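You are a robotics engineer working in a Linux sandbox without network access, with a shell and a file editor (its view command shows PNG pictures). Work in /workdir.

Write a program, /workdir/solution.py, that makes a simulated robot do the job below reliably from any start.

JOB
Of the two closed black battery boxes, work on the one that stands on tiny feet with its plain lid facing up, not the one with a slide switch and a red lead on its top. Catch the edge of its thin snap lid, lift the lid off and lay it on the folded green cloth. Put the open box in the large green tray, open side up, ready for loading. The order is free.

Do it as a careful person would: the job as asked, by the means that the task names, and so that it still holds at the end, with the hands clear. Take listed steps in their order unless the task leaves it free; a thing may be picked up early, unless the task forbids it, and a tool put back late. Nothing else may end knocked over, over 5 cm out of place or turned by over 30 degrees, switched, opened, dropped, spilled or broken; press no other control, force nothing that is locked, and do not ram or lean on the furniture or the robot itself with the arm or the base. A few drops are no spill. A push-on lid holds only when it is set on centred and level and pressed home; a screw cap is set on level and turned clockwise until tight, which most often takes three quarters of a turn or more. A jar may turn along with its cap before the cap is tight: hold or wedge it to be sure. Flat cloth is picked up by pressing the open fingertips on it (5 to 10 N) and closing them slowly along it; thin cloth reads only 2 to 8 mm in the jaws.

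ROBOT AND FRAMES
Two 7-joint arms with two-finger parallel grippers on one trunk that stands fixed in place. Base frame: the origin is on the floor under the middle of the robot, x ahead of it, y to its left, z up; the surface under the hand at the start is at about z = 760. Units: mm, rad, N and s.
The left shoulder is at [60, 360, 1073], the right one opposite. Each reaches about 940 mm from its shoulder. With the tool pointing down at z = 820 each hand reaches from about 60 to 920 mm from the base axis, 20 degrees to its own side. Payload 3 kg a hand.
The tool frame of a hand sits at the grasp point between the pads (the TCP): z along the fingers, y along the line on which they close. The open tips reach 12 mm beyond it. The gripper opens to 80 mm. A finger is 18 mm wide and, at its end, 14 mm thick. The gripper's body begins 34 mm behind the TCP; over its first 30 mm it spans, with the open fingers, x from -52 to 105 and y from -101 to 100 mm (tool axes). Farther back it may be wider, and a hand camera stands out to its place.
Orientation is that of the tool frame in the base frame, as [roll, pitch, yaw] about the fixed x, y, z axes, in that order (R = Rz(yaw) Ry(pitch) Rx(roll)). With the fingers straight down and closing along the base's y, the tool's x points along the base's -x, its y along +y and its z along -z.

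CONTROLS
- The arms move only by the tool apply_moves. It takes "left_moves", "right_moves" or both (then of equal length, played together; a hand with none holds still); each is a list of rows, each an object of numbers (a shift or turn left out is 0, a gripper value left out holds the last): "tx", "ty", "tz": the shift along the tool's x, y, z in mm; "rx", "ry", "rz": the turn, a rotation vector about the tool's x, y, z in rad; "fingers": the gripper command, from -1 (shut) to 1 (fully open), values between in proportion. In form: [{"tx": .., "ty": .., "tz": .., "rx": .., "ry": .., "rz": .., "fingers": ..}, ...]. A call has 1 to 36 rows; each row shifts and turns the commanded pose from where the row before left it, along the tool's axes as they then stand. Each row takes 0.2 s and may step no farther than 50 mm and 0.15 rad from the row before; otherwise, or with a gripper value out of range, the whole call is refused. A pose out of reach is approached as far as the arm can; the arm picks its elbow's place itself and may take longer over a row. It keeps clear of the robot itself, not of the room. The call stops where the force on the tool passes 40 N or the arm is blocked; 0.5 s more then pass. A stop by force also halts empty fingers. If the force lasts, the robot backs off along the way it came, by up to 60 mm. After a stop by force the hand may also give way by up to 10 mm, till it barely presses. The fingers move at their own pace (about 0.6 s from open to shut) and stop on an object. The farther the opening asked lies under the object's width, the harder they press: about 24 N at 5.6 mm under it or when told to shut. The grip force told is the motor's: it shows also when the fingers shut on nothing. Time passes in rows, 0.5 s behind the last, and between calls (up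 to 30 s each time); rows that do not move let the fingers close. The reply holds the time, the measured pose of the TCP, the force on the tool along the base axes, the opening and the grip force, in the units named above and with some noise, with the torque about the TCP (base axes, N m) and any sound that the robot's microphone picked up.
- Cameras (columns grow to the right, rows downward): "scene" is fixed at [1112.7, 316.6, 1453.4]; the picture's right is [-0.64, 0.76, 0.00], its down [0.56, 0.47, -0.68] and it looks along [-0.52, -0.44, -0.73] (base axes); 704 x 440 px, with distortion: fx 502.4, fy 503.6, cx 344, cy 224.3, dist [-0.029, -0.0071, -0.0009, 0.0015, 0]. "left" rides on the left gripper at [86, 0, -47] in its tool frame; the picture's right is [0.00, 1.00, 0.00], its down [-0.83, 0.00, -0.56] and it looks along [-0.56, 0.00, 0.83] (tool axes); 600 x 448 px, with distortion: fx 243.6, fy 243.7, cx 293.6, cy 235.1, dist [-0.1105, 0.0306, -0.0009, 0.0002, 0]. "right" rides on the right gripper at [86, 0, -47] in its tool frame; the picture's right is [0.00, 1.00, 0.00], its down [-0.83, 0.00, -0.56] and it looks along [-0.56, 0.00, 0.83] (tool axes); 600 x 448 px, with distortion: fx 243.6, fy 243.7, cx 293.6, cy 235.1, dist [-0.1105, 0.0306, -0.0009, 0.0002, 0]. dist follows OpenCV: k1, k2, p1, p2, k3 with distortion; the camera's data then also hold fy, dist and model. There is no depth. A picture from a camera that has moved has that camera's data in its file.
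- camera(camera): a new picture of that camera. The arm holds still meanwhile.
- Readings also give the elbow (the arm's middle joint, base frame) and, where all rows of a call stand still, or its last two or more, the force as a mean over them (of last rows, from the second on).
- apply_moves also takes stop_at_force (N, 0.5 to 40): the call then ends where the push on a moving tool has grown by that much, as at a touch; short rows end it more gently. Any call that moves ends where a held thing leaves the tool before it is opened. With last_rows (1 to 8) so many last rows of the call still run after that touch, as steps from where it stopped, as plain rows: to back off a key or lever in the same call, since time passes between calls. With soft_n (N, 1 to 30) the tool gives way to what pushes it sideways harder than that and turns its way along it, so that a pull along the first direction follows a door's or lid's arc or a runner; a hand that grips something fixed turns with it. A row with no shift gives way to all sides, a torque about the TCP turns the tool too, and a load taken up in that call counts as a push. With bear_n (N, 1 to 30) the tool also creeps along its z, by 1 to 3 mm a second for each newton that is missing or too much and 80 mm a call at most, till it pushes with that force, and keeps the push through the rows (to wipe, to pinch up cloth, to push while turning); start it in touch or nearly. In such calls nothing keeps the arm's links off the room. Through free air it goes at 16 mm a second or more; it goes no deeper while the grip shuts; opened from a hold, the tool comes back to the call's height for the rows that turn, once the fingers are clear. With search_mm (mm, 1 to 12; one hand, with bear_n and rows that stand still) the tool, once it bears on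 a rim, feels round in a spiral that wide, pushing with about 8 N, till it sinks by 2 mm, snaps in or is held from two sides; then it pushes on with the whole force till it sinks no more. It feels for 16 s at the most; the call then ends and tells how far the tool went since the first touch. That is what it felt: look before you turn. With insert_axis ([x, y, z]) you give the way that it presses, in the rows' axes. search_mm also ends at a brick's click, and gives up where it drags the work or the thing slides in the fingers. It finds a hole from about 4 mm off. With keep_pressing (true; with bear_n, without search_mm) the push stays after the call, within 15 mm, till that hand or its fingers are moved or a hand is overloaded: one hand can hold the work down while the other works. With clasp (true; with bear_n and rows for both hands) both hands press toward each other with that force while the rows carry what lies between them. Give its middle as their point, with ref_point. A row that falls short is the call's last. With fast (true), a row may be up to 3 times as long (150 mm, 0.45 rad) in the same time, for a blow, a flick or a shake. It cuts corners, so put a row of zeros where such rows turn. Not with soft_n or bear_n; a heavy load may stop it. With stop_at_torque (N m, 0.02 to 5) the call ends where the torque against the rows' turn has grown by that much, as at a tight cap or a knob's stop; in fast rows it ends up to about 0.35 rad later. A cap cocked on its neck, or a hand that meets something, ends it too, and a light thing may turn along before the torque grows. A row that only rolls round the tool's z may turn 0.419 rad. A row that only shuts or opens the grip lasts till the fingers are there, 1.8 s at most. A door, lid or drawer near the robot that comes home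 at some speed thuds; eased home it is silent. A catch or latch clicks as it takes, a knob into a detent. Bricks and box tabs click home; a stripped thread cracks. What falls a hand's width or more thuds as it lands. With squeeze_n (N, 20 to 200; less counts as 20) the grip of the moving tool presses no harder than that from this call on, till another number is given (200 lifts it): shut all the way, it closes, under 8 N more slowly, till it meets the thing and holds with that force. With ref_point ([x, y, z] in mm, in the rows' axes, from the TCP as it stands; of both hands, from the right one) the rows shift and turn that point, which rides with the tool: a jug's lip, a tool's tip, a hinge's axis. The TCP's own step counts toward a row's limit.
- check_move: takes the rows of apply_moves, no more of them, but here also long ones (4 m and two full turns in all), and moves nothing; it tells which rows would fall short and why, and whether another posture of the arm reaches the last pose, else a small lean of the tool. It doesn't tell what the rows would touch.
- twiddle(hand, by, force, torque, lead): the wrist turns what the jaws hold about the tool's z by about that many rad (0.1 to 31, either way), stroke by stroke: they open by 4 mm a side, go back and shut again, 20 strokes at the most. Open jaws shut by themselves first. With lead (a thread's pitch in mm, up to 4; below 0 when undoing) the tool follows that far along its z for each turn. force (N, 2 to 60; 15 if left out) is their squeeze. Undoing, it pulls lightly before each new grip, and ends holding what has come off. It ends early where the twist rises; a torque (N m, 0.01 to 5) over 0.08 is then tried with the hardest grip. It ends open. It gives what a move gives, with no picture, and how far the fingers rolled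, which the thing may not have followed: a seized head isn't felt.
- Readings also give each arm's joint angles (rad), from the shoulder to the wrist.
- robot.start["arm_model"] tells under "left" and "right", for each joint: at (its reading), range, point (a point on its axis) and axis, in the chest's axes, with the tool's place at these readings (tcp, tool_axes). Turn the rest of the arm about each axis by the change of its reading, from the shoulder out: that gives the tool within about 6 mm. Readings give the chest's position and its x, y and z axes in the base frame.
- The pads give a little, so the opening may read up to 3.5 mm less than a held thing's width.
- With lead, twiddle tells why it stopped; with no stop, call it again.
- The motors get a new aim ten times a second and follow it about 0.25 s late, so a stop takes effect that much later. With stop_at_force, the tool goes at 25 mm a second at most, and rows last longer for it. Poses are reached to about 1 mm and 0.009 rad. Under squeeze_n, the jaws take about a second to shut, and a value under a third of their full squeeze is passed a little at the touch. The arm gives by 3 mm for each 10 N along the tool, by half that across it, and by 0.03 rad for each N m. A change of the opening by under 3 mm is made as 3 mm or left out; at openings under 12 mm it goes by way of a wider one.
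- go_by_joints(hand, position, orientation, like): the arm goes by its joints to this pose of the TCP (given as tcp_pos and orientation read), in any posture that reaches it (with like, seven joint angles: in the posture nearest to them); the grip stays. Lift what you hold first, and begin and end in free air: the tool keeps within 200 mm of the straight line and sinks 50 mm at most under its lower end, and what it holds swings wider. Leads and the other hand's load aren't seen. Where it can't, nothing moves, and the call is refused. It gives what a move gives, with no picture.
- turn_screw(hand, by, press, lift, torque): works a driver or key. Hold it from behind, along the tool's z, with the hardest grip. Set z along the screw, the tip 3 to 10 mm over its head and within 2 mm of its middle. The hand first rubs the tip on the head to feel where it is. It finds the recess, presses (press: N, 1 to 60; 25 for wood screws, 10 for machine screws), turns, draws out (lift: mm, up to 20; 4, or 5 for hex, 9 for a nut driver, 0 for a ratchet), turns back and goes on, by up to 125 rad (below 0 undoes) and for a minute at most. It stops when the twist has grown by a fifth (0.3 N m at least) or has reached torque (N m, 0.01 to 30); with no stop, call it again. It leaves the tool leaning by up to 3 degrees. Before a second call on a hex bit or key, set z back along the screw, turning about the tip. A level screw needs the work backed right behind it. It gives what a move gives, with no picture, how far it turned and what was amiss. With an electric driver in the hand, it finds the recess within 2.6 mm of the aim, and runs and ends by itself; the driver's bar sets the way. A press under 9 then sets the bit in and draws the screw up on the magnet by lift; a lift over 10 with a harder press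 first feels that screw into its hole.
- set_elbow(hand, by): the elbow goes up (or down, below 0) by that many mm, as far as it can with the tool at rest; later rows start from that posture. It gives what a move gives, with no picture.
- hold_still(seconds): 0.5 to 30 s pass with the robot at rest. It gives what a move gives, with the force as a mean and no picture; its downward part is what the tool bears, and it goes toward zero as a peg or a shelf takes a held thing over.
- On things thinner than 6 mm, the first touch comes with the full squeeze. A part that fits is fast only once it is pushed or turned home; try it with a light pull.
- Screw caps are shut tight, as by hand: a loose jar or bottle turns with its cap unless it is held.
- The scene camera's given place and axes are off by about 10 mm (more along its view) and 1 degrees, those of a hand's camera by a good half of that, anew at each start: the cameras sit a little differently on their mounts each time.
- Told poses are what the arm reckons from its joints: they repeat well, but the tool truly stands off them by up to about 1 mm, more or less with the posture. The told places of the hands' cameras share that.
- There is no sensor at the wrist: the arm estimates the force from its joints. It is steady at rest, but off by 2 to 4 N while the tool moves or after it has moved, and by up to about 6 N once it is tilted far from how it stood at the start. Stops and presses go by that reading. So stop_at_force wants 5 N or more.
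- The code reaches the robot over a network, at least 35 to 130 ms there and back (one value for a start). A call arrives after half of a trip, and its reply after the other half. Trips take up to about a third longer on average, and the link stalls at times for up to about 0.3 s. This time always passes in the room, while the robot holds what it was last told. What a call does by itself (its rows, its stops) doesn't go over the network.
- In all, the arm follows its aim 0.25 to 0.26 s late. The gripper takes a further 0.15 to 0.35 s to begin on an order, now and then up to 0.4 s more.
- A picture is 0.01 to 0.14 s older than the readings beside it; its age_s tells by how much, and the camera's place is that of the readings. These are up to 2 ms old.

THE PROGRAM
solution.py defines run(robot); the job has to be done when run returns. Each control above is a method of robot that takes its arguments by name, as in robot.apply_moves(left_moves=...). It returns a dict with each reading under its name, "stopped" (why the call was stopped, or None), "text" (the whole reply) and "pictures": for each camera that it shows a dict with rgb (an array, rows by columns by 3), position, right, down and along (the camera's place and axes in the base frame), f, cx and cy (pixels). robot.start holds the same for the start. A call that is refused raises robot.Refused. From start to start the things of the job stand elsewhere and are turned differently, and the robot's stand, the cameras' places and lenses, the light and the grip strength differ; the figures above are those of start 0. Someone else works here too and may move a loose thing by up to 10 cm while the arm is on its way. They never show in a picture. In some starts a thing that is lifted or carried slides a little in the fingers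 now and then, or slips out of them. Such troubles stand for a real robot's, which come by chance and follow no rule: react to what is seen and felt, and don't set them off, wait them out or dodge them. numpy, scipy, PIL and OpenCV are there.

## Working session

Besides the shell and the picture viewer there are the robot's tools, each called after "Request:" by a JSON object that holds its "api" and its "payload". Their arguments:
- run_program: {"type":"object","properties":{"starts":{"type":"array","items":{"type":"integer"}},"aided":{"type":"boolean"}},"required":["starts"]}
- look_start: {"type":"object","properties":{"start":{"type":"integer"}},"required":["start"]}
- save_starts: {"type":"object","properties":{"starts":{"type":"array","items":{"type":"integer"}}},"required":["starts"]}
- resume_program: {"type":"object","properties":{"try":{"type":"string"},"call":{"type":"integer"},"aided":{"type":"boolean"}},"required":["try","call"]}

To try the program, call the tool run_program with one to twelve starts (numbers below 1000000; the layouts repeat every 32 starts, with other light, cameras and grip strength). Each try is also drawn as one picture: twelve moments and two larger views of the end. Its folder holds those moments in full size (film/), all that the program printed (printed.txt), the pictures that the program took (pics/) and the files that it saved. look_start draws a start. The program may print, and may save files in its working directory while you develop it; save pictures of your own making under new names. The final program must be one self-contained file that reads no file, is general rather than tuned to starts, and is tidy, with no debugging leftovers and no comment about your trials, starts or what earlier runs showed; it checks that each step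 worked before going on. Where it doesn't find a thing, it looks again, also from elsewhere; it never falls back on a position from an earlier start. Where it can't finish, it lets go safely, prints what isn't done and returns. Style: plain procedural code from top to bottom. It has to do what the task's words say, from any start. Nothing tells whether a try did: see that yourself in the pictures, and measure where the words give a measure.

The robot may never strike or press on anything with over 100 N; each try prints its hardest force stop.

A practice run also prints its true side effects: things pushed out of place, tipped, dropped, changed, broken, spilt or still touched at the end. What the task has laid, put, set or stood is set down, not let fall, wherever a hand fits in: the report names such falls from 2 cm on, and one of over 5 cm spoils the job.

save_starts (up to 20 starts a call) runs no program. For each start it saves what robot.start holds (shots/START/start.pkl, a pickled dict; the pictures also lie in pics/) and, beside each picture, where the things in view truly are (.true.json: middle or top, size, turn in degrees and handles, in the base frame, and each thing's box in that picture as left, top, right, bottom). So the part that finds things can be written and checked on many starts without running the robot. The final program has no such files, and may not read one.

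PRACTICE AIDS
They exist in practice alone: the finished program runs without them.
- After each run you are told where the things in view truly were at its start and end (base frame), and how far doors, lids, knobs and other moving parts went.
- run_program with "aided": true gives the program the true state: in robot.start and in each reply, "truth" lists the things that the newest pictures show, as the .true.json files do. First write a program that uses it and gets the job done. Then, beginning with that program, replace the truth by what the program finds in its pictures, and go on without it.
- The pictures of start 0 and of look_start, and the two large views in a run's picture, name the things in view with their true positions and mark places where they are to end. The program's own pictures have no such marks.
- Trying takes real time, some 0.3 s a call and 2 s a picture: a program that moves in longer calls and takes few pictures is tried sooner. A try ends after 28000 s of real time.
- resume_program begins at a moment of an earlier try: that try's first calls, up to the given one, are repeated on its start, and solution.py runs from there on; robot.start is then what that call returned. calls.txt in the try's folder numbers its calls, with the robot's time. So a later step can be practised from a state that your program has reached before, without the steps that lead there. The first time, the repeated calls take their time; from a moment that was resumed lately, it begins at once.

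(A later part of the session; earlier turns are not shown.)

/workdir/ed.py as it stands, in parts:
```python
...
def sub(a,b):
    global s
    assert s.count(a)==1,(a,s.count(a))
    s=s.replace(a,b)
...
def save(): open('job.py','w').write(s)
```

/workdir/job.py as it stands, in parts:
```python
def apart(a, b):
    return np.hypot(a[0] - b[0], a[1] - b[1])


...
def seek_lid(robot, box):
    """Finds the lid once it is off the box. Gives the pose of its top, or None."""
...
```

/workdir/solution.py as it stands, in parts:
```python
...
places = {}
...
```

```bash
cd /workdir && cat motion.py geom.py
```

```text
import cv2
import numpy as np
from scipy.optimize import least_squares
from scipy.spatial.transform import Rotation

TABLE_Z = 760.5
RIM_Z = TABLE_Z + 28
CLEAR_Z = TABLE_Z + 75
LOW_Z = TABLE_Z + 61
LID_Z = TABLE_Z + 70
HOP_Z = TABLE_Z + 170
TIP = 12.0
ROUNDS = 24
BOX = np.array([68.0, 32.0, 19.0])
CORNERS = [[-1, -1], [-1, 1], [1, 1], [1, -1]]
GREEN_SIZE = {"tray": (216, 136, TABLE_Z + 26), "cloth": (140, 140, TABLE_Z + 18)}
SEAM_DEPTHS = (2.1, 1.9, 2.3, 1.6, 2.7, 3.1, 1.2, 2.0, 3.4, 0.8, 2.5, 2.9, 3.8)
LOOSE_DEPTHS = (1.3, 0.8)
FINGER_SHAPE = ((1, 0), (7, 0), (14, 0), (21, 0), (28, 15), (35, 27))
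EDGE_GRIPS = [[[s, -1], [s, 1]] for s in np.linspace(-0.7, 0.7, 11)] + [[[-1, s], [1, s]] for s in (-0.5, 0, 0.5)]
FINGER_ROW = 310
CAMERA = np.array([86.0, 0.0, -47.0])
CAMERA_TILT = np.radians(34)
MOUNT_SPREAD = np.array([4, 4, 8, 0.01, 0.01, 0.01])
FREE_FIT = np.array([10, 10, 10, 0.2, 0.2, 0.2])
LEVEL_FIT = np.array([10, 10, 0.3, 0.2, 0.005, 0.005])
TOOL_DOWN = np.diag([-1.0, 1.0, -1.0])
LEAN = np.radians(-25)
SHOULDER = {"left": np.array([60.0, 360.0, 1073.0]), "right": np.array([60.0, -360.0, 1073.0])}
OTHER = {"left": "right", "right": "left"}
BOX_GRIP = {"left": (10.0, LEAN), "right": (20.0, 0.0)}
MEETING = np.array([600.0, 0.0, 980.0])
YAW_MIDDLE = {"left": np.radians(-67), "right": np.radians(67)}
VIEW_TURN = {"left": (np.radians(-184), LEAN), "right": (0.0, np.radians(-10))}
REST = {"left": [540.0, 330.0, 1000.0], "right": [500.0, -500.0, 1000.0]}
SURVEY = {"right": [(600, -160, 255, -40, -10), (580, -200, 280, 30, -30), (630, -220, 265, 110, -15), (560, -380, 285, 0, -15)],
          "left": [(680, 170, 240, 0, -22), (720, 210, 250, -90, -20), (840, 170, 205, -180, -25), (790, 100, 240, -180, -28)]}
LOOKOUTS = [(780, 130), (650, -50), (620, -330), (620, 280), (800, -150), (450, 0), (850, 330), (700, -520)]

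now = {}
mount = {}
places = {}
done = {}


def wrap(angle, period=2 * np.pi):
    return (angle + period / 2) % period - period / 2


def heading(yaw):
    return np.array([np.cos(yaw), np.sin(yaw), 0.0])


def axes(yaw, pitch=0.0, roll=0.0):
    """Tool axes. The camera looks toward yaw; a negative pitch raises it over the fingers."""
    lean = Rotation.from_euler("YX", [-pitch, roll]).as_matrix()
    return Rotation.from_euler("z", yaw).as_matrix() @ TOOL_DOWN @ lean


def bearing(hand, point):
    return np.arctan2(point[1] - SHOULDER[hand][1], point[0] - SHOULDER[hand][0])


def wrist_yaw(hand, point, yaw):
    """The same yaw, counted inside the range that the wrist can roll through."""
    middle = bearing(hand, point) + YAW_MIDDLE[hand]
    return middle + wrap(yaw - middle)


def tool(hand):
    """Measured place and (yaw, pitch, roll) of a hand."""
    place = np.array(now[hand + "_tcp_pos"], float)
    roll, pitch, yaw = now[hand + "_orientation"]
    return place, np.array([wrist_yaw(hand, place, yaw + np.pi), pitch, wrap(roll + np.pi)])


def note(reply):
    """Keeps the newest readings, and listens for the lid's catch."""
    now.update(reply)
    heard = "".join(line for line in reply["text"].splitlines() if line.startswith("heard"))
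    if "pop" in heard or "snap" in heard:
        now["unsnapped"] = heard.rfind("pop") > heard.rfind("snap")


def play(robot, hand, rows, **options):
    """Plays rows on one hand and tells whether they ran to their end."""
    for first in range(0, len(rows), 36):
        note(robot.apply_moves(**{hand + "_moves": rows[first:first + 36]}, **options))
        if now["stopped"]:
            return False
    return True


def move(robot, hand, place, turn=None, gap=None, step=40.0, **options):
    """Goes in a straight line to a place and a turn (yaw, pitch, roll)."""
    start, start_turn = tool(hand)
    place = np.asarray(place, float)
    turn = start_turn if turn is None else np.array([wrist_yaw(hand, place, turn[0]), *turn[1:], 0.0][:3])
    count = int(max(np.linalg.norm(place - start) / step, np.abs(turn - start_turn).sum() / 0.14)) + 1
    rows, before = [], axes(*start_turn)
    for i in range(1, count + 1):
        after = axes(*(start_turn + (turn - start_turn) * i / count))
        values = [*(before.T @ (place - start) / count), *Rotation.from_matrix(before.T @ after).as_rotvec()]
        rows.append(dict(zip(("tx", "ty", "tz", "rx", "ry", "rz"), map(float, values))))
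        before = after
    if gap is not None:
        rows[0]["fingers"] = gap / 40.0 - 1.0
    return play(robot, hand, rows + [{}, {}], **options)


def fingers(robot, hand, gap, **options):
    play(robot, hand, [{"fingers": gap / 40.0 - 1.0}], **options)


def camera_pose(pic, fix=None):
    """Place and axes of the camera that took pic, with its mount's error taken out."""
    fix = mount.get(pic["hand"], np.zeros(6)) if fix is None else fix
    frame = np.column_stack([pic["right"], pic["down"], pic["along"]])
    return pic["position"] + frame @ fix[:3], frame @ Rotation.from_rotvec(fix[3:6]).as_matrix()


def project(pic, points):
    """Pixels (column, row) of points in the base frame."""
    place, frame = camera_pose(pic)
    local = (np.asarray(points, float) - place) @ frame
    depth = np.maximum(local[..., 2], 1.0)
    x, y = local[..., 0] / depth, local[..., 1] / depth
    k1, k2, p1, p2, k3 = pic["dist"]
    r2 = np.minimum(x * x + y * y, 4.0)
    gain = 1 + r2 * (k1 + r2 * (k2 + r2 * k3))
    column = (x * gain + 2 * p1 * x * y + p2 * (r2 + 2 * x * x)) * pic["f"] + pic["cx"]
    row = (y * gain + 2 * p2 * x * y + p1 * (r2 + 2 * y * y)) * pic["fy"] + pic["cy"]
    return np.stack([column, row], -1)


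def on_plane(pic, points, z, fix=None):
    """Where the rays that were aimed at points meet the level z, given the mount's error fix."""
    place, frame = camera_pose(pic)
    true_place, true_frame = camera_pose(pic, fix)
    rays = (points - place) @ frame @ true_frame.T
    return true_place + rays * ((z - true_place[2]) / rays[..., 2:])


def grid(centre, z, half, pitch):
    """Points of a level square about centre: rows run along x, columns along y."""
    ticks = np.arange(-half, half + pitch / 2, pitch)
    x, y = np.meshgrid(centre[0] + ticks, centre[1] + ticks, indexing="ij")
    return np.dstack([x, y, np.full_like(x, z)])


def sample(pic, image, points):
    """Values of image at points, and which of them are in sight."""
    pixels = project(pic, points).astype(np.float32)
    column, row = pixels[..., 0], pixels[..., 1]
    seen = (column > 1) & (column < image.shape[1] - 2) & (row > 1) & (row < FINGER_ROW)
    return cv2.remap(image, column, row, cv2.INTER_LINEAR), seen


def table_matches(first, second, centre, reach):
    """Pairs of points at which two pictures show the same patch of the table top."""
    points, size = grid(centre, TABLE_Z, 260, 1.0), 14
    (a, seen_a), (b, seen_b) = (sample(p, np.log(p["rgb"].mean(2, dtype=np.float32) + 8), points) for p in (first, second))
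    a, b = (cv2.GaussianBlur(v, (0, 0), 0.8) - cv2.GaussianBlur(v, (0, 0), 5) for v in (a, b))
    wide, pairs = size + reach, []
    for i in range(wide, len(points) - wide, 16):
        for j in range(wide, len(points) - wide, 16):
            patch, area = np.s_[i - size:i + size + 1, j - size:j + size + 1], np.s_[i - wide:i + wide + 1, j - wide:j + wide + 1]
            if not (seen_a[patch].all() and seen_b[area].all()):
                continue
            fit = cv2.matchTemplate(b[area], a[patch], cv2.TM_CCOEFF_NORMED)
            u, v = np.unravel_index(fit.argmax(), fit.shape)
            if fit[u, v] < 0.65 or min(u, v) == 0 or max(u, v) == 2 * reach:
                continue
            peak = fit[u - 1:u + 2, v - 1:v + 2]
            slope = np.array([peak[2, 1] - peak[0, 1], peak[1, 2] - peak[1, 0]]) / 2
            twist = (peak[0, 0] + peak[2, 2] - peak[0, 2] - peak[2, 0]) / 4
            bend = -np.array([[peak[:, 1] @ [1, -2, 1], twist], [twist, peak[1] @ [1, -2, 1]]])
            if np.linalg.eigvalsh(bend)[0] > 0.03:
                shift = np.array([u, v]) - reach + np.linalg.solve(bend, slope)
                pairs.append([points[i, j], points[i, j] + [*shift, 0]])
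    return np.array(pairs).reshape(-1, 2, 3)


def calibrate(pics, centre):
    """Finds the mount error that makes several views of the table agree; gives the count of agreeing patches."""
    hand = pics[0]["hand"]
    mount[hand] = np.zeros(6)
    for reach in (22, 6):
        sets = [(a, b, table_matches(a, b, centre, reach)) for i, a in enumerate(pics) for b in pics[:i]]

        def gaps(fix):
            return np.concatenate([on_plane(a, m[:, 0], TABLE_Z, fix) - on_plane(b, m[:, 1], TABLE_Z, fix) for a, b, m in sets])[:, :2]

        fix = mount[hand]
        for scale in (12.0, 6.0, 3.0, 1.5, 0.7, 0.5, 0.5):
            weight = 1 / (1 + (gaps(fix) ** 2).sum(1, keepdims=True) / scale ** 2)
            fix = least_squares(lambda f: np.append(gaps(f) * weight, f / MOUNT_SPREAD), fix, x_scale=MOUNT_SPREAD).x
        mount[hand] = fix
    return int((np.hypot(*gaps(fix).T) < 1.0).sum())
```

```bash
cd /workdir && cat vision.py
```

```text
def ramp(value, low, high):
    return np.clip((value - low) / (high - low), 0, 1)


def channels(pic):
    return cv2.split(np.log(cv2.GaussianBlur(pic["rgb"].astype(np.float32), (0, 0), 0.7) + 4))


def paleness(pic):
    """Low on black plastic, high on all that is lighter or more coloured."""
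    red, green, blue = channels(pic)
    return 2 * np.maximum(red, green) - blue


def greenness(pic, kind):
    """+1 where the picture has the green of the tray or the cloth, -1 where it has not, 0 on black."""
    red, green, blue = channels(pic)
    over_red, over_blue = green - red, green - blue
    pure = ramp(over_red - 0.7 * over_blue, 0.0, 0.06) * ramp(over_red, 0.25, 0.33)
    match = ramp(over_red, -0.03, 0.04) * ramp(over_red + over_blue, 0.2, 0.3) * (pure if kind == "cloth" else 1 - pure)
    black = ramp(over_red, -0.28, -0.2) * ramp(over_red + over_blue, 0.3, 0.2) * ramp(green, 4.3, 4.0)
    return (2 * match - 1) * (1 - black)


def turned(top, yaw):
    """A square top view, turned so that its rows run along yaw."""
    middle = (len(top) - 1) / 2
    return cv2.warpAffine(top, cv2.getRotationMatrix2D((middle, middle), -np.degrees(yaw), 1), top.shape)


def turned_place(centre, yaw, cell, count, pitch):
    along, across = (np.array(cell) - (count - 1) / 2) * pitch
    return (along * heading(yaw) + across * heading(yaw + np.pi / 2))[:2] + centre[:2]


def window(top, length, width, pitch):
    return cv2.blur(top, (2 * round(width / pitch / 2) + 1, 2 * round(length / pitch / 2) + 1), borderType=cv2.BORDER_CONSTANT)


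def find_green(pics, kind, near, half=330.0):
    """Best place for the tray or the cloth: middle, yaw and the share of its top that shows its green."""
    (length, width, z), pitch = GREEN_SIZE[kind], 3.0
    views = [sample(pic, greenness(pic, kind), grid(near, z, half, pitch)) for pic in pics]
    top = np.float32(sum(v * seen for v, seen in views) / np.maximum(sum(seen for _, seen in views), 1))
    best = {"share": -1.0}
    for yaw in np.radians(np.arange(0, 180, 2)):
        score = window(turned(top, yaw), length, width, pitch)
        if score.max() > best["share"]:
            cell = np.unravel_index(score.argmax(), score.shape)
            best = {"share": float(score.max()), "yaw": yaw, "at": turned_place(near, yaw, cell, len(top), pitch)}
    return best


def dark_rectangles(pic, near, z, half):
    """Poses (x, y, z, yaw, pitch, roll, width) of level, evenly dark rectangles of the box's size, the clearest first."""
    (length, width), pitch = BOX[:2], 1.5
    top, seen = sample(pic, paleness(pic), grid(near, z, half, pitch))
    found = []
    for yaw in np.radians(np.arange(0, 180, 5)):
        view, whole = turned(top, yaw), window(turned(np.float32(seen), yaw), length + 6, width + 6, pitch) > 0.99
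        inside = window(view, length - 8, width - 8, pitch)
        spread = np.sqrt(np.maximum(window(view * view, length - 8, width - 8, pitch) - inside ** 2, 0))
        flank, end = window(view, length - 8, 4, pitch), window(view, 4, width - 8, pitch)
        sides = [np.roll(strip, round(way * (reach / 2 + 4) / pitch), axis) - inside
                 for strip, reach, axis in ((flank, width, 1), (end, length, 0)) for way in (-1, 1)]
        score = (0.5 * np.min(sides, 0) + 0.5 * np.mean(sides, 0) - spread) * whole
        for cell in np.argwhere((score > 0.15) & (score == cv2.dilate(score, np.ones((15, 15))))):
            found.append((score[tuple(cell)], np.array([*turned_place(near, yaw, cell, len(top), pitch), z, yaw, 0, 0, width])))
    poses = []
    for _, pose in sorted(found, key=lambda item: -item[0]):
        if all(np.hypot(*(pose - other)[:2]) > 22 for other in poses):
            poses.append(pose)
    return poses[:6]


def face_axes(pose):
    return Rotation.from_euler("ZYX", pose[3:6]).as_matrix()


def face_points(pose, shares):
    """Points of a box's top face, given as shares (-1 to 1) of its half length and half width."""
    return pose[:3] + (np.asarray(shares) * [BOX[0], pose[6]] / 2) @ face_axes(pose)[:, :2].T


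def face_edges(pic, pose, reach):
    """Points on the face's border, the outward directions there, and the edges that the picture has along them."""
    flanks, ends = np.linspace(-0.85, 0.85, 22), np.linspace(-0.75, 0.75, 10)
    shares = np.array([[s, way] for way in (-1, 1) for s in flanks] + [[way, s] for way in (-1, 1) for s in ends])
    pixels = project(pic, face_points(pose, shares))
    along = project(pic, face_points(pose, shares + 0.05 * (np.abs(shares) < 1))) - pixels
    out = along[:, ::-1] * [1, -1] / np.linalg.norm(along, axis=1, keepdims=True)
    out *= np.sign((out * (pixels - pixels.mean(0))).sum(1, keepdims=True))
    steps = np.arange(-reach - 1, reach + 1.1, 0.5)
    rays = np.float32(pixels[:, None] + steps[:, None] * out[:, None])
    profile = cv2.remap(pic["pale"], rays[..., 0], rays[..., 1], cv2.INTER_LINEAR, borderMode=cv2.BORDER_REPLICATE)
    profile = np.minimum(profile, np.percentile(profile[:, 0], 70) + 0.75)
    rise = profile[:, 4:] - profile[:, :-4]
    pick = (rise * (1 - 0.3 * np.abs(steps[2:-2]) / reach)).argmax(1)
    seen = (pixels > 3).all(1) & (pixels < [pic["pale"].shape[1] - 3, FINGER_ROW]).all(1)
    clear = rise[np.arange(len(pick)), pick] > 0.2
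    return shares[seen], out[seen], (pixels + steps[2:-2][pick, None] * out)[seen], clear[seen]


def fit_face(pics, guess, spread):
    """Fits the top face of the box or the lid to the pictures. Gives its pose and the share of its border that is seen."""
    start, spread = np.append(guess, 0.5), np.append(spread, [0.1, 0.3])
    pose = start
    for reach in (12, 10, 8, 6, 4, 4):
        found = [face_edges(pic, pose, reach) for pic in pics]
        clear = np.concatenate([edges[3] for edges in found])
        if clear.sum() < 15:
            return guess, 0.0

        def offsets(p):
            return np.concatenate([((project(pic, face_points(p, shares)) - edge) * out).sum(1) - p[7]
                                   for pic, (shares, out, edge, _) in zip(pics, found)])

        for scale in (reach / 2, reach / 4):
            weight = clear / (1 + (offsets(pose) / scale) ** 2)
            pose = least_squares(lambda p: np.append(offsets(p) * weight, 2 * (p - start) / spread), pose, x_scale=spread).x
    return pose[:7], float(np.mean(clear & (np.abs(offsets(pose)) < 1.5)))


def face_marks(pic, pose):
    """How much the face shows of red, of any pattern and of a pale switch at one end; all are small on a plain lid."""
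    points = face_points(pose, np.dstack(np.meshgrid(np.linspace(-0.85, 0.85, 84), np.linspace(-0.75, 0.75, 35))))
    red, green, _ = (sample(pic, channel, points)[0] for channel in channels(pic))
    smooth = cv2.GaussianBlur(green, (0, 0), 1.2)
    switch = max(np.percentile(end[5:-5], 92) - np.median(end) for end in (smooth[:, :16], smooth[:, -16:]))
    return np.percentile(red - green, 98) - np.median(red - green), (smooth - cv2.GaussianBlur(green, (0, 0), 7)).std(), switch
```

```bash
cd /workdir && cat job.py | head -420
```

```text
def apart(a, b):
    return np.hypot(a[0] - b[0], a[1] - b[1])


def overreach(hand, place, turn):
    """How far beyond the arm's length the wrist would have to go."""
    along, out = axes(*turn)[:, 2], heading(bearing(hand, place))
    out = out - (out @ along) * along
    return np.linalg.norm(place - 207 * along - 88 * out / np.linalg.norm(out) - SHOULDER[hand]) - 712


def reachable(hand, place, turn):
    """That place, or the nearest one toward the shoulder at which the arm is not fully stretched."""
    place = np.array(place, float)
    while overreach(hand, place, turn) > -3:
        place -= 3 * heading(bearing(hand, place))
    return place


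def rise(robot, hand):
    here = tool(hand)[0]
    if here[2] < CLEAR_Z - 3:
        move(robot, hand, [*here[:2], CLEAR_Z], step=15)


def travel(robot, hand, place, turn, gap=None):
    """Takes an empty hand over the top of everything to a place, with the other hand out of its way."""
    other = OTHER[hand]
    if apart(tool(other)[0], place) < 330 and apart(tool(other)[0], REST[other]) > 20:
        rest(robot, other)
    rise(robot, hand)
    if not move(robot, hand, place, turn, gap):
        rise(robot, hand)
        move(robot, hand, place, turn, gap)


def rest(robot, hand):
    rise(robot, hand)
    move(robot, hand, REST[hand], VIEW_TURN[hand])


def look(robot, hand):
    note(robot.camera(camera=hand))
    pic = dict(now["pictures"][hand], hand=hand)
    pic["pale"] = paleness(pic)
    return pic


def view(robot, hand, target, height, turn=None, aside=0.0):
    """Takes a picture of target from that height over the table, or from as near as the arm gets."""
    turn = VIEW_TURN[hand] if turn is None else turn
    back = height * np.tan(CAMERA_TILT + turn[1] - np.radians(10))
    eye = [*target[:2], TABLE_Z + height] - back * heading(turn[0]) + aside * heading(turn[0] + np.pi / 2)
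    travel(robot, hand, reachable(hand, eye - axes(*turn) @ CAMERA, turn), turn)
    return look(robot, hand)


def hand_for(point):
    left, right = (apart(point, SHOULDER[hand]) for hand in ("left", "right"))
    return "right" if right < max(left, min(770, left + 150)) else "left"


def survey(robot, hand):
    """Looks over the table from several sides and calibrates the hand's camera on these pictures."""
    pics = []
    for shift in (0, 60):
        pics += [view(robot, hand, (x + shift, y + shift), height, np.radians(turn)) for x, y, height, *turn in SURVEY[hand]]
        if calibrate(pics, np.mean(SURVEY[hand], 0)[:2] + [40, 40]) > 100:
            return pics
    raise RuntimeError(f"the {hand} camera could not be calibrated")


def locate_green(robot, kind, pics, near):
    """Finds the tray or the cloth in pics, or else by looking from other places."""
    for spot in [near, *LOOKOUTS, None]:
        found = find_green(pics, kind, near)
        if 0.1 < found["share"] < 0.6:
            found = find_green([view(robot, hand_for(found["at"]), found["at"], 290)], kind, found["at"])
        if found["share"] > 0.45:
            places[kind] = found
            return
        if spot is not None:
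            pics, near = [view(robot, hand_for(spot), spot, 290)], spot
    raise RuntimeError(f"the green {kind} was not found")


def follow_green(pic, kind):
    """Brings the place of the tray or the cloth up to date; tells whether it is still where it was."""
    old, found = places[kind], find_green([pic], kind, places[kind]["at"], 260)
    if found["share"] > 0.05:
        places[kind] = found
    return found["share"] > 0.2 and apart(found["at"], old["at"]) < 15


def inside(points, at, yaw, size, margin):
    """Which of the points lie within a rectangle that is grown by margin."""
    local = (np.asarray(points)[..., :2] - at[:2]) @ Rotation.from_euler("z", yaw).as_matrix()[:2, :2]
    return (np.abs(local) < np.array(size[:2]) / 2 + margin).all(-1)


def within(kind, points, margin):
    return inside(points, places[kind]["at"], places[kind]["yaw"], GREEN_SIZE[kind], margin)


def lies_on(kind, pose):
    """Whether the box or the lid lies level and wholly in the tray or on the cloth."""
    return within(kind, face_points(pose, CORNERS), -2).all() and np.hypot(*pose[4:6]) < np.radians(10) and pose[2] < RIM_Z


def ground(points, box=None):
    """How high the table, the tray, the cloth and the box stand at points."""
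    z = np.where(within("tray", points, -7), TABLE_Z + 2, np.where(within("tray", points, 3), RIM_Z, TABLE_Z))
    z = np.maximum(z, within("cloth", points, 10) * (TABLE_Z + 20))
    return z if box is None else np.maximum(z, inside(points, box, box[3], BOX, 1.5) * box[2])


def clutter(pose, shift, box=None):
    """The mean height of what would surround the box or the lid after that shift."""
    around = np.dstack(np.meshgrid(np.linspace(-1.5, 1.5, 25), np.linspace(-2.6, 2.6, 21)))
    return ground(face_points(pose, around) + shift, box).mean()


def inspect(robot, near):
    """Looks closely at a place from two sides. Lists what may be the box or its lid as (upper face, pose), nearest first."""
    pics = [view(robot, hand_for(near), near, 175, aside=aside) for aside in (-55, 55)]
    guesses = [guess for pic in pics for z in (20, 3) for guess in dark_rectangles(pic, near, TABLE_Z + z, 180)]
    guesses += [guess + [0, 0, 14, 0, 0, 0, -14] for guess in guesses if guess[2] > TABLE_Z + 10]
    things = []
    for pose, share in sorted((fit_face(pics, guess, FREE_FIT) for guess in guesses), key=lambda fit: -fit[1]):
        known, narrow = [other for _, other in things] + places["others"], pose[6] < BOX[1] - 7
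        if share > 0.6 + 0.2 * narrow and -4 < pose[2] - TABLE_Z < 45 and all(apart(pose, other) > 15 for other in known):
            reds, patterns, switches = np.transpose([face_marks(pic, pose) for pic in pics])
            face = "underside" if min(patterns) > 0.05 and np.mean(switches) > 0.22 else "plain"
            face = "side" if narrow else "hollow" if min(patterns) > 0.13 else face
            log("  thing", face, np.round(pose[:3], 1), np.round(np.degrees(pose[3:6]), 1), round(share, 2), round(min(reds), 2), round(min(patterns), 3), round(np.mean(switches), 2))
            if min(reds) < 0.22 or within("tray", pose, 0):
                things.append((face, pose))
    return sorted(things, key=lambda thing: apart(thing[1], near))


def sightings(robot, near):
    """Yields what is seen at near, and then at other places where something black shows."""
    yield inspect(robot, near)
    for lookout in [near, *LOOKOUTS]:
        for spot in dark_rectangles(view(robot, hand_for(lookout), lookout, 260), lookout, TABLE_Z + 12, 280)[:4]:
            if all(apart(spot, other) > 15 for other in places["others"]):
                yield inspect(robot, spot)


def seek_box(robot):
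    """Finds the box. Gives the face that it turns up, and the pose of that face."""
    for things in sightings(robot, places["box"]):
        for face, pose in sorted(things, key=lambda thing: thing[0] == "plain"):
            if face_points(pose, CORNERS)[:, 2].min() > TABLE_Z + 10 + 18 * within("cloth", pose, 0):
                places["box"] = pose
                places["lead"] += wrap(pose[3] - places["lead"], np.pi)
                return "underside" if face == "plain" and apart(places.get("lid", pose), pose) > 150 else face, pose
        if "lid" in places and any(apart(pose, places["box"]) < 60 for _, pose in things):
            return "hollow", places["box"]
    raise RuntimeError("the battery box was not found")


def seek_lid(robot, box):
    """Finds the lid once it is off the box. Gives the pose of its top, or None."""
    for things in sightings(robot, places.get("lid", box)):
        for face, pose in things:
            if apart(pose, box) > 15 and face != "side" and (face == "plain" or apart(pose, places.get("lid", box)) < 100):
                places["lid"] = pose
                return pose
    return None


def pick_out_box(pics):
    """Tells the box with the plain lid from the other black things, whose places are kept. Gives its rough place."""
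    plain, places["others"] = [], []
    for pic in pics:
        for guess in dark_rectangles(pic, LOOKOUTS[0], TABLE_Z + 20, 280):
            pose, share = fit_face([pic], guess, LEVEL_FIT)
            red, pattern, _ = face_marks(pic, pose)
            if share > 0.6 and red < 0.15 and pattern < 0.1:
                plain.append((red + pattern - share / 10, pose))
            else:
                places["others"].append(pose)
    near = min(plain, key=lambda item: item[0])[1] if plain else LOOKOUTS[0]
    places["others"] = [pose for pose in places["others"] if apart(pose, near) > 25]
    return near


def grip_yaw(hand, point, yaw):
    """That yaw or its opposite: the left camera goes on the far side of the fingers, the right one on the near side."""
    middle = bearing(hand, point) + np.radians(-147 if hand == "left" else -10)
    return middle + wrap(yaw - middle, np.pi)


def finger_room(pose, ends, box=None):
    """How far below a face the fingertips can get when they close on these two points of its border."""
    first, second = face_points(pose, ends)
    way = np.arctan2(*(second - first)[1::-1])
    finger = np.array([[*(edge + sign * out * heading(way) + side * heading(way + np.pi / 2))[:2], up]
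                       for edge, sign in ((first, -1), (second, 1)) for out, up in FINGER_SHAPE for side in (-10, 0, 10)])
    return min(first[2], second[2]) - (ground(finger, box) - finger[:, 2]).max()


def best_grip(pose, box):
    """The pair of points on the lid's border that the fingers can best get down to, and a score for it."""
    found = []
    for ends in EDGE_GRIPS:
        first, second = face_points(pose, ends)
        flaws = abs(second[2] - first[2]) / 3 + np.abs(np.sum(ends, 0)).sum() + apart(first, second) / 70
        found.append((first, second, min(finger_room(pose, ends, box), 5) - flaws))
    return max(found, key=lambda grip: grip[2])


def hover(robot, hand, pose, offset, turn, gap):
    """Brings the open hand over the box and looks again. Gives its pose, or None if it seems to have been moved."""
    travel(robot, hand, pose[:3] + offset, turn, gap)
    fresh, share = fit_face([look(robot, hand)], pose, LEVEL_FIT)
    log("  hover", np.round(fresh[:3], 1), np.round(np.degrees(fresh[3:6]), 1), round(share, 2))
    if share > 0.55 and apart(fresh, pose) < 6:
        return fresh
    confirmed = "doubted" in places and apart(pose, places["doubted"]) < 4
    places["doubted"] = pose
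    return pose if confirmed else None


def holding(hand):
    """Whether the jaws are pressed onto something."""
    return now[hand + "_finger_gap"] > 0.6 and now[hand + "_gripper_force"] > 5


def lower(robot, hand, z):
    """Lowers the hand gently until it touches, which is expected with the TCP at z. Gives the height reached."""
    (x, y, _), turn = tool(hand)
    move(robot, hand, [x, y, z + 10], turn, step=5, stop_at_force=8)
    for _ in range(2):
        if tool(hand)[0][2] > z + 3:
            move(robot, hand, [x, y, z - 6], turn, step=1.5, stop_at_force=5)
    return tool(hand)[0][2]


def let_go(robot, hand):
    """Opens the jaws a little if they hold something, and takes the hand up."""
    if holding(hand):
        fingers(robot, hand, min(now[hand + "_finger_gap"] + 10, 80))
    rise(robot, hand)


def set_down(robot, hand, below=20.0):
    """Lowers the held thing, which reaches that far below the TCP, till it rests, and lets go. Tells whether it was still held."""
    if holding(hand):
        lower(robot, hand, TABLE_Z + below + 20 * within("cloth", tool(hand)[0], 0))
    held = holding(hand)
    let_go(robot, hand)
    return held


def carry(robot, hand, kind, offset, turn):
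    """Carries the held thing over the tray or the cloth, following it if it was moved. Tells whether it arrived."""
    first = places[kind]["at"]
    for _ in range(3):
        wanted = [*places[kind]["at"], 0] + offset
        goal = reachable(hand, wanted, turn)
        if apart(goal, wanted) > 30 or apart(places[kind]["at"], first) > 140:
            return False
        if not (move(robot, hand, goal, turn, step=25) and holding(hand)):
            return False
        if follow_green(look(robot, hand), kind):
            return True
    return False


def bring_aside(robot, hand):
    """Takes the held thing to the table beside the tray, where both hands reach."""
    spot = [*places["tray"]["at"], tool(hand)[0][2]] - 185 * heading(bearing("left", places["tray"]["at"]) - 0.4)
    return move(robot, hand, spot, step=20)


def come_down_on(robot, hand, spot, yaw, gap, roll=0.0):
    """Lowers the fingertips onto a spot, or as far as they get. Gives the hand's turn and the TCP's height."""
    turn = (grip_yaw(hand, spot, yaw), 0, roll)
    if overreach(hand, spot + [0, 0, TIP], turn) > 0:
        turn = (turn[0], LEAN if hand == "left" else -LEAN / 2, roll)
    travel(robot, hand, [*spot[:2], CLEAR_Z], turn, gap)
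    return turn, lower(robot, hand, spot[2] + TIP)


def shift_box(robot, hand, pose):
    """Takes the box by its ends and sets it away from what leaves the fingers no room at its sides."""
    shift = min((way * heading(pose[3] + np.pi / 2) for way in (-28, 28)), key=lambda s: clutter(pose, s))
    turn, z = come_down_on(robot, hand, pose[:3] - [0, 0, 1], pose[3] + np.pi / 2, 80)
    if z < pose[2] + TIP - 4:
        fingers(robot, hand, 0, squeeze_n=200)
        if holding(hand) and move(robot, hand, [*pose[:2], z + 6], turn, step=4):
            move(robot, hand, tool(hand)[0] + shift, turn, step=5, stop_at_force=8)
        set_down(robot, hand, z - TABLE_Z)
    rise(robot, hand)


def stand_in_tray(robot, hand, pitch):
    """Lifts the box till its lead hangs free, lays the plug in one end of the tray and draws the box to the other."""
    flipped = np.cos(tool(hand)[1][0] - places["lead"]) < 0
    toward = bearing("left", places["tray"]["at"]) + np.radians(10) if hand == "left" else np.radians(25) - np.pi * flipped
    along = toward + wrap(places["tray"]["yaw"] - toward, np.pi)
    lead = along - np.radians(15)
    if hand == "left":
        lead = np.clip(lead, toward - np.radians(60), toward + np.radians(30))
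    turn = (lead + np.pi * (flipped or hand == "left"), pitch)
    shift = BOX_GRIP[hand][0] * heading(turn[0])
    start = 70 * heading(along) + 15 * heading(along + np.pi / 2) - 36 * heading(lead) + shift
    places["lead"] = lead
    if not (move(robot, hand, [*tool(hand)[0][:2], HOP_Z], step=25) and carry(robot, hand, "tray", start + [0, 0, HOP_Z], turn)):
        return False
    along += wrap(places["tray"]["yaw"] - along, np.pi)
    goal = places["tray"]["at"] + (shift - 40 * heading(along) - 8 * heading(lead))[:2]
    for spot in np.linspace(tool(hand)[0][:2], goal, 10):
        if tool(hand)[0][2] > CLEAR_Z + 3 and not move(robot, hand, [*spot, CLEAR_Z], turn, step=15):
            return False
    return move(robot, hand, [*goal, TABLE_Z + 42], turn, step=15)


def turn_over(robot, giver, pitch):
    """Passes the box between the hands, held level and face to face, so that it ends the other way up. Gives the hand that has it."""
    taker, facing = OTHER[giver], {"left": np.pi, "right": 0.0}
    pitches = {giver: pitch, taker: BOX_GRIP[taker][1]}
    level = {hand: (facing[hand] - pitches[hand], 0.0, -np.pi / 2) for hand in facing}
    away = {hand: heading(facing[hand] - np.pi / 2) for hand in facing}
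    grip = {hand: MEETING + BOX_GRIP[hand][0] * heading(facing[hand]) + (BOX[2] / 2 + 1) * away[hand] for hand in facing}
    places["lead"] = facing[giver] + np.pi * (np.cos(tool(giver)[1][0] - places["lead"]) < 0)
    rest(robot, taker)
    if move(robot, giver, [*tool(giver)[0][:2], HOP_Z], step=25) and move(robot, giver, grip[giver], level[giver], step=25):
        if move(robot, taker, grip[taker] + 130 * away[taker], level[taker], 54) and holding(giver):
            move(robot, taker, grip[taker] + 35 * away[taker], level[taker], step=20)
            if move(robot, taker, grip[taker], level[taker], step=5, stop_at_force=10):
                fingers(robot, taker, 0, squeeze_n=200)
    passed = holding(taker) and abs(now[taker + "_finger_gap"] - BOX[1]) < 4
    keeper, free = (taker, giver) if passed else (giver, taker)
    fingers(robot, free, 54)
    move(robot, free, tool(free)[0] + 130 * away[free], step=20)
    rest(robot, free)
    move(robot, keeper, grip[keeper], (facing[keeper], pitches[keeper]))
    return keeper, pitches[keeper]


def move_box(robot, face, pose):
    """Grips the box by its long sides and stands it in the tray, underside down. Tells whether it was held till it stood."""
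    hand = hand_for(pose)
    yaw, (shift, lean) = grip_yaw(hand, pose, pose[3]), BOX_GRIP[hand]
    share = shift * np.cos(yaw - pose[3]) / (BOX[0] / 2)
    if finger_room(pose, [[share, -1], [share, 1]]) < min(5, finger_room(pose, [[-1, 0], [1, 0]]) - 1):
        shift_box(robot, hand, pose)
        return False
    slope = np.arcsin(face_axes(pose)[:, 2] @ heading(yaw))
    grip_pitch, carry_pitch = lean + max(slope, 0), lean + max(-slope, 0)
    offset = shift * heading(yaw) - BOX[2] / 2 * face_axes(pose)[:, 2] + [0, 0, BOX[2] / 2 + 1]
    pose = hover(robot, hand, pose, offset + [0, 0, 40 if hand == "left" else 65], (yaw, grip_pitch), pose[6] + 10 + 20 * abs(pose[5]))
    if pose is None:
        return False
    turn, grip = (grip_yaw(hand, pose, pose[3]), grip_pitch), pose[:3] + offset
    move(robot, hand, grip + [0, 0, 30], turn, step=15)
    if not move(robot, hand, grip, turn, step=6, stop_at_force=8) and tool(hand)[0][2] > grip[2] + 6:
        rise(robot, hand)
        return False
    fingers(robot, hand, 0, squeeze_n=200)
    above, side = np.array([*grip[:2], max(LOW_Z, grip[2] + 35)]), heading(turn[0] + np.pi / 2)
    going = holding(hand) and move(robot, hand, above, (turn[0], carry_pitch), step=10)
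    if going and apart(grip, places["tray"]["at"]) > 220:
        going = move(robot, hand, above + 110 * side * np.sign(side[:2] @ (places["tray"]["at"] - grip[:2])), step=20)
    if going and face == "underside":
        hand, carry_pitch = turn_over(robot, hand, carry_pitch)
    if not (going and holding(hand) and stand_in_tray(robot, hand, carry_pitch)) and holding(hand):
        bring_aside(robot, hand)
    places["box"] = np.array([*tool(hand)[0][:2], TABLE_Z + BOX[2], tool(hand)[1][0], 0, 0, BOX[1]])
    return set_down(robot, hand, 34 if face == "side" else 20)


def underside_way(robot, pose):
    """Looks at both flanks of the box that lies on its side. Gives the direction in which the one with the switch faces."""
    yaw, unlike = grip_yaw("right", pose, pose[3]), {}
    for way in (-1, 1):
        pic = view(robot, "right", pose, 170, (yaw, VIEW_TURN["right"][1]), 110 * way)
        middle = pose[:3] + way * pose[6] / 2 * heading(yaw + np.pi / 2) - [0, 0, 12]
        marks = face_marks(pic, np.array([*middle, yaw, 0, np.pi / 2, BOX[1] - 3]))
        log("  flank", way, *[round(float(m), 3) for m in marks])
        unlike[way] = np.abs(np.log(np.maximum(marks[1:], 0.01) / [0.08, 0.3])).sum()
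    return yaw + min(unlike, key=unlike.get) * np.pi / 2


def tip_over(robot, pose):
    """Takes the box that lies on its side by its ends, tilts it past its balance toward its underside, and lets it settle."""
    hand, way = "right", underside_way(robot, pose)
    yaw = grip_yaw(hand, pose, way)
    first, last = np.radians(-8 + np.array([23, -23]) * np.cos(yaw - way))
    grip = pose[:3] - 7 * axes(yaw, first)[:, 2]
    edge = pose[:3] + pose[6] / 2 * heading(way) - [0, 0, BOX[1]]
    tilted = edge - 20 * heading(way) + axes(yaw, last) @ axes(yaw, first).T @ (grip - edge)
    travel(robot, hand, grip + [0, 0, 40], (yaw, first), 80)
    if move(robot, hand, grip, (yaw, first), step=5, stop_at_force=6):
        fingers(robot, hand, 0, squeeze_n=20)
        if holding(hand) and move(robot, hand, grip + [0, 0, 10], (yaw, first), step=5):
            move(robot, hand, tilted + [0, 0, 10], (yaw, last), step=4)
            move(robot, hand, tilted + [0, 0, 1], (yaw, last), step=2, stop_at_force=5)
    let_go(robot, hand)


def settle(robot, hand, place, turn):
    """Brings the TCP's height to within about a tenth of a millimetre."""
    move(robot, hand, place, turn, step=3)
    for _ in range(10):
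        here, lean = tool(hand)
        if abs(here[2] - place[2]) < 0.11:
            return
        move(robot, hand, here + 0.7 * (place - here), lean + 0.5 * wrap(np.array([*turn, 0]) - lean))


def dark_rows(pic):
    """How many picture rows the held lid and the box under it cover in front of the fingers, thin leads left out."""
    smooth, middle = cv2.medianBlur(np.uint8(np.clip(35 * pic["pale"], 0, 255)), 15) / 35, round(pic["cx"])
    strip = np.median(smooth[285:140:-1, middle - 25:middle + 26], 1)
```

```bash
cd /workdir && sed -n 415,600p job.py; cat dbg.py res.py x9.py ed.py lg.sh sum.sh top.py
```

```text
def dark_rows(pic):
    """How many picture rows the held lid and the box under it cover in front of the fingers, thin leads left out."""
    smooth, middle = cv2.medianBlur(np.uint8(np.clip(35 * pic["pale"], 0, 255)), 15) / 35, round(pic["cx"])
    strip = np.median(smooth[285:140:-1, middle - 25:middle + 26], 1)
    return np.argmax(strip > (strip[:15].mean() + np.percentile(strip, 85)) / 2 + 0.1)


def feel_top(robot, hand, pose, turn):
    """Touches the lid's top with the fingertips close together. Gives the TCP's height there, or None if it is amiss."""
    x, y, top = pose[:3]
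    move(robot, hand, [x, y, top + TIP + 9], turn, gap=15, step=15)
    for _ in range(2):
        if tool(hand)[0][2] > top + TIP + 3:
            move(robot, hand, [x, y, top + TIP - 6], turn, step=0.6, stop_at_force=5)
    if not now["stopped"] or abs(tool(hand)[0][2] - TIP - top) > 5:
        return None
    for push in (4,) if now["unsnapped"] else (12, 4):
        play(robot, hand, [{}] * 8, bear_n=push)
    return tool(hand)[0][2]


def lift_lid(robot, pose):
    """Catches the lid's edges at the seam with the fingertips and lifts it off. Tells whether the hand has it."""
    hand = "right"
    pose = hover(robot, hand, pose, [0, 0, 68], (grip_yaw(hand, pose, pose[3]), 0), 42)
    if pose is None:
        return False
    turn, (x, y) = (grip_yaw(hand, pose, pose[3]), 0), pose[:2]
    touch = feel_top(robot, hand, pose, turn)
    if touch is None:
        rise(robot, hand)
        return False
    move(robot, hand, [x, y, touch + 6], turn)
    seam, loose = list(SEAM_DEPTHS), list(LOOSE_DEPTHS)
    while seam and (loose or not now["unsnapped"]):
        depth = (loose if now["unsnapped"] else seam).pop(0)
        fingers(robot, hand, 42)
        settle(robot, hand, np.array([x, y, touch - depth]), turn)
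        z = tool(hand)[0][2]
        fingers(robot, hand, 0, squeeze_n=200)
        log("  pinch", round(touch, 1), depth, round(touch - z, 2), round(touch - tool(hand)[0][2], 2), now["right_finger_gap"], now["unsnapped"])
        if now["right_finger_gap"] < BOX[1] - 4:
            break
        if now["unsnapped"] or not seam:
            before = dark_rows(look(robot, hand))
            if not (move(robot, hand, [x, y, LID_Z], turn, step=4) and holding(hand)):
                return holding(hand)
            grown = dark_rows(look(robot, hand)) - before
            log("  lift", before, grown, now["right_finger_gap"])
            if grown > 14:
                return True
            if not move(robot, hand, [x, y, touch - depth + 0.5], turn, step=2, stop_at_force=8):
                break
    let_go(robot, hand)
    return False


def draw_lid(robot, hand, pose, box):
    """Draws the loose lid under one fingertip to where it has more room. In the tray, the other finger props the wall behind."""
    tray = places["tray"]
    quarter = min(range(4), key=lambda k: clutter(pose, 35 * heading(tray["yaw"] + k * np.pi / 2), box))
    way = tray["yaw"] + quarter * np.pi / 2
    frame = np.array([heading(way), heading(way + np.pi / 2)])
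    spot, opening, advance = pose[:3] - 8 * frame[0], 0, 35
    if within("tray", pose, 0):
        room = np.roll(GREEN_SIZE["tray"][:2], quarter) / 2 - [28, 18]
        local = frame[:, :2] @ (spot[:2] - tray["at"])
        spot += (np.clip(local, -room, room) - local) @ frame
        slack = max(local[0] + room[0], 0)
        opening = min(slack + advance, 75)
        advance = max(opening - slack, 0)
    sign = np.sin(way - grip_yaw(hand, spot, way + np.pi / 2))
    log("  draw", np.round(spot, 1), round(np.degrees(way)), opening, advance)
    _, z = come_down_on(robot, hand, spot, way + np.pi / 2, 3, 0.1 * sign)
    if z < spot[2] + TIP + 9:
        rows = [{"ty": sign * (advance - opening / 2) / 12, "fingers": (3 + opening * i / 12) / 40 - 1} for i in range(1, 13)]
        play(robot, hand, rows + [{}, {}], bear_n=4)
    places["lid"] = spot + advance * frame[0]
    rise(robot, hand)


def pick_lid(robot, hand, pose, box):
    """Takes up the loose lid by two edges where the fingers have room. Tells whether the hand has it."""
    first, second, score = best_grip(pose, box)
    middle, yaw = (first + second) / 2, np.arctan2(*(second - first)[1::-1]) + np.pi / 2
    log("  plan", round(score, 1), np.round(middle, 1), round(np.degrees(yaw)), round(apart(first, second)))
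    if score > -4:
        turn, z = come_down_on(robot, hand, middle, yaw, min(apart(first, second) + 10, 80))
    if score <= -4 or z > middle[2] + TIP + 2:
        draw_lid(robot, hand, pose, box)
        return False
    if now["stopped"] and z > TABLE_Z + TIP + 10 and apart(middle, box) < 60:
        settle(robot, hand, np.array([*middle[:2], z + 0.6]), turn[:2])
    fingers(robot, hand, 0, squeeze_n=20)
    log("  picked", round(z - TIP - middle[2], 1), now[hand + "_finger_gap"])
    lowest = min(face_points(pose, CORNERS)[:, 2].min(), z - TIP)
    if holding(hand):
        move(robot, hand, [*middle[:2], z + RIM_Z + 14 - lowest], turn, step=5)
    return holding(hand)


def lay_lid(robot, hand):
    """Lays the held lid in the middle of the cloth; the left hand lays it where the right one can take it."""
    (_, _, z), turn = tool(hand)
    arrived = False
    for _ in range(2):
        if holding(hand) and not arrived:
            on_edge = now[hand + "_finger_gap"] < 10
            height = np.array([0, 0, max(z, RIM_Z + TIP + 14) + 35 * on_edge])
            if height[2] > tool(hand)[0][2] + 3:
                move(robot, hand, [*tool(hand)[0][:2], height[2]], turn, step=10)
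            arrived = carry(robot, hand, "cloth", height, turn) if hand == "right" else bring_aside(robot, hand)
    places["lid"] = tool(hand)[0]
    set_down(robot, hand, TIP)


def prepare(robot):
    """Calibrates both hand cameras and finds the tray, the cloth and the box."""
    pics = survey(robot, "right")
    locate_green(robot, "tray", pics, (620, -150))
    locate_green(robot, "cloth", pics, (620, -330))
    rest(robot, "right")
    places["box"] = pick_out_box(survey(robot, "left")[-2:])
    places["lead"] = 0.0
    log("  mount", *[np.round(mount[h] * [1, 1, 1, 57, 57, 57], 1) for h in mount], places["tray"]["at"], places["cloth"]["at"], places["box"], len(places["others"]))


def work(robot):
    """Looks at how things stand and does the next step, until the box is open in the tray and the lid on the cloth."""
    stood, misses = False, 0
    for _ in range(ROUNDS):
        face, box = seek_box(robot)
        if apart(box, places["tray"]["at"]) < 200:
            locate_green(robot, "tray", [view(robot, "right", places["tray"]["at"], 260)], places["tray"]["at"])
        lid = seek_lid(robot, box) if face == "hollow" else None
        if lid is not None:
            locate_green(robot, "cloth", [view(robot, "right", places["cloth"]["at"], 260)], places["cloth"]["at"])
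            done["the lid lies on the cloth"] = lies_on("cloth", lid)
        done["the open box stands in the tray"] = face == "hollow" and stood and lies_on("tray", box)
        roomy = stood and within("tray", face_points(box, np.multiply(CORNERS, [0.5, 76 / box[6]])), -3).all()
        if lid is not None and not lies_on("cloth", lid):
            if pick_lid(robot, hand_for(lid), lid, box):
                lay_lid(robot, hand_for(lid))
        elif done["the open box stands in the tray"]:
            return
        elif face == "side" and roomy and within("tray", face_points(box, np.multiply(CORNERS, [1, 4.6])), -5).all():
            tip_over(robot, box)
        elif face != "plain" or not (roomy and lies_on("tray", box)) or misses == 3:
            stood, misses = move_box(robot, face, box), 0
        elif lift_lid(robot, box):
            lay_lid(robot, "right")
        else:
            misses += 1


def run(robot):
    now.update(robot.start, unsnapped=False)
    done.update({"the lid lies on the cloth": False, "the open box stands in the tray": False})
    try:
        prepare(robot)
        work(robot)
    except (RuntimeError, robot.Refused) as trouble:
        print("Stopped:", trouble)
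    for hand in ("left", "right"):
        set_down(robot, hand)
        rest(robot, hand)
    for goal, reached in done.items():
        print("Done:" if reached else "NOT done:", goal)


import pickle as _pk
_run = run
np.set_printoptions(precision=1, suppress=True, linewidth=300)
_recs = []
def log(*a):
    open('log.txt', 'a').write(' '.join(str(x) for x in a) + '\n')
class _Spy:
    def __init__(s, r):
        s.r = r; s.start = r.start; s.Refused = r.Refused; s.n = 0
    def __getattr__(s, name):
        def f(**kw):
            out = getattr(s.r, name)(**kw)
            if name != 'check_move': s.n += 1
            import sys
            fr = sys._getframe(1); who = []
            while fr and fr.f_code.co_name != 'run':
                if fr.f_code.co_name not in ('play', 'move'): who.append(fr.f_code.co_name)
                fr = fr.f_back
            who = '/'.join(who[::-1]).replace('work/', '').replace('/look', '').replace('/view', '')
            if name == 'camera':
                c = kw['camera']; p = out['pictures'][c]
                k = len(_recs)
                tr = [t for t in out.get('truth', []) if any(w in t['name'] for w in ('footed', 'cloth', 'kit tray', 'flat battery box', 'lead'))]
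                _recs.append(dict(call=s.n, cam=c, who=who, truth=tr, mount=dict(mount), places=dict(places), pic={a: b for a, b in p.items() if a != 'rgb'}, jpg=cv2.imencode('.png', p['rgb'])[1],
                                  read={a: b for a, b in out.items() if a not in ('pictures', 'truth', 'text')}))
                _pk.dump(_recs[-1], open(f'rec{k:03d}.pkl', 'wb'))
                log(s.n, 'PIC', k, c[0], who, *[(t['name'][15:], [int(v) for v in t['centre']], int(t['yaw']), t['tilt']) for t in tr if 'footed battery' in t['name'] and 'yaw' in t])
            elif name == 'apply_moves':
                h = 'left' if 'left_moves' in kw else 'right'
                log(s.n, h[0], who, out['clock'], out[h + '_tcp_pos'], out[h + '_orientation'], out[h + '_force'], 'g', out[h + '_finger_gap'], out[h + '_gripper_force'],
                    (out['stopped'] or '').split('):')[-1][:45], *[l for l in out['text'].split('\n') if l.startswith('heard')])
            return out
        return f
def run(robot):
    import builtins
    globals()['print'] = lambda *a: (builtins.print(*a), log('PRINT', *a))
    _run(_Spy(robot))
# res.py RUN CALL [xfile]: build solution.py that resumes work() with the state recorded before CALL
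import sys,recs,pickle,base64,subprocess
d,c=sys.argv[1],int(sys.argv[2])
r=[r for r in recs.load('runs/'+d) if r['call']<=c][-1]
s=base64.b64encode(pickle.dumps((r['mount'],r['places']))).decode()
UNS=not __import__("os").environ.get("SNAP")
x=f'''
def prepare(robot):
    import pickle,base64
    m,p=pickle.loads(base64.b64decode("{s}"))
    mount.update(m); places.update(p); now.update(unsnapped={UNS})
    play(robot,'right',[{{}}])
'''+''.join(open(f).read() for f in sys.argv[3:])
open('/tmp/xr.py','w').write(x); subprocess.run(['bash','mkx.sh','/tmp/xr.py'])
ROUNDS=8
s=open('job.py').read()
def sub(a,b):
    global s
    assert s.count(a)==1,(a,s.count(a))
    s=s.replace(a,b)
def fun(name,text):
    global s
    a=s.index('def '+name+'('); b=s.find('\n\n\ndef ',a); b=len(s)-1 if b<0 else b
    s=s[:a]+text.strip('\n')+s[b:]
def save(): open('job.py','w').write(s)
#!/bin/bash
# ./lg.sh RUNDIR FROMCALL NLINES : compact log
sed -n "/^$2 /,\$p" runs/$1/log.txt | grep -vE '^[0-9]+ [lr] \S*(travel|settle) ' | sed -E 's/the force on the tool changed by as much as/TOUCH/; s/, /,/g; s/seek_(box|lid)\/sightings\///; s/^([0-9]+ [lr] \S+) [0-9.]+ /\1 /; s/ +/ /g; s/PIC [0-9]+ //; s/\(.box lid.,/(lid/; s/\(.box.,/(box/' | awk '!/ inspect /||(n++%2==0)' | cut -c1-150 | head -${3:-60}
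#!/bin/bash
# one line per start of a run: sequence of actions + sounds
for d in runs/$1_start*; do echo "${d:5}: $(python3 - $d <<'P'
import sys,re
out=[];last=None
for l in open(sys.argv[1]+'/log.txt'):
    m=re.match(r'(\d+) [lr] (\S+)',l)
    if m:
        a=[w for w in m[2].split('/') if w in('move_box','lift_lid','lay_lid','pick_lid','draw_lid','tip_over','turn_over','shift_box','bring_aside','seek_box','seek_lid')]
        a=a[-1] if a else last
        if a!=last and not (a or '').startswith('seek'): out.append(f'{a}@{m[1]}')
        last=a
        if 'left the' in l or 'leaves' in l or 'slip' in l: out.append('LOST@'+m[1]+'z'+l.split(']')[0].split()[-1])
        if 'heard' in l: out.append('('+l.split('heard:')[1].strip()+')')
    elif l.startswith('  pinch'): out.append('p'+l.split()[2])
    elif l.startswith('PRINT'): out.append(l[6:24].strip())
    elif l.startswith('RES'): out.append('\n  '+l.strip())
print(' '.join(out))
P
)"; done
import sys
exec(open('head.py').read())
ims=[];L=[]
for a in sys.argv[2:]:
    d,_,sel=a.partition(':')
    R=load(d)
    I=[r for r in R if r['cam']=='right' and 'inspect' in r['who']][::2]
    for k in (map(int,sel.split(',')) if sel else [0]):
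        if k>=len(I): continue
        r=I[k]; p=P(r); c=r['places']['tray']['at']
        im=sample(p,p['rgb'],grid(c,770,125,1.0))[0][::-1,::-1]
        ims.append((255*(im/255)**0.7).astype(np.uint8)); L.append(f"{d[9:]} c{r['call']}")
recs.sheet(ims,int(sys.argv[1]),labels=L)
```

```bash
cd /workdir && cp job.py bak/job_v5.py && python3 - <<'E'
exec(open('ed.py').read())
sub('''                return "underside" if face == "plain" and apart(places.get("lid", pose), pose) > 150 else face, pose
''','''                return face, pose
''')
sub('''        lid = seek_lid(robot, box) if face == "hollow" else None
        if lid is not None:
''','''        lid = seek_lid(robot, box) if face == "hollow" or apart(places.get("lid", box), box) > 150 else None
        if lid is not None:
            face = "underside" if face == "plain" else face
''')
save()
E
python3 res.py 031_start31 79 x9.py; tail -20 solution.py | head -5; ls runs | tail -5
```

```text
                fr = fr.f_back
            who = '/'.join(who[::-1]).replace('work/', '').replace('/look', '').replace('/view', '')
            if name == 'camera':
                c = kw['camera']; p = out['pictures'][c]
                k = len(_recs)
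042_start40
043_start40
044_start40
045_start40
046_start31
```

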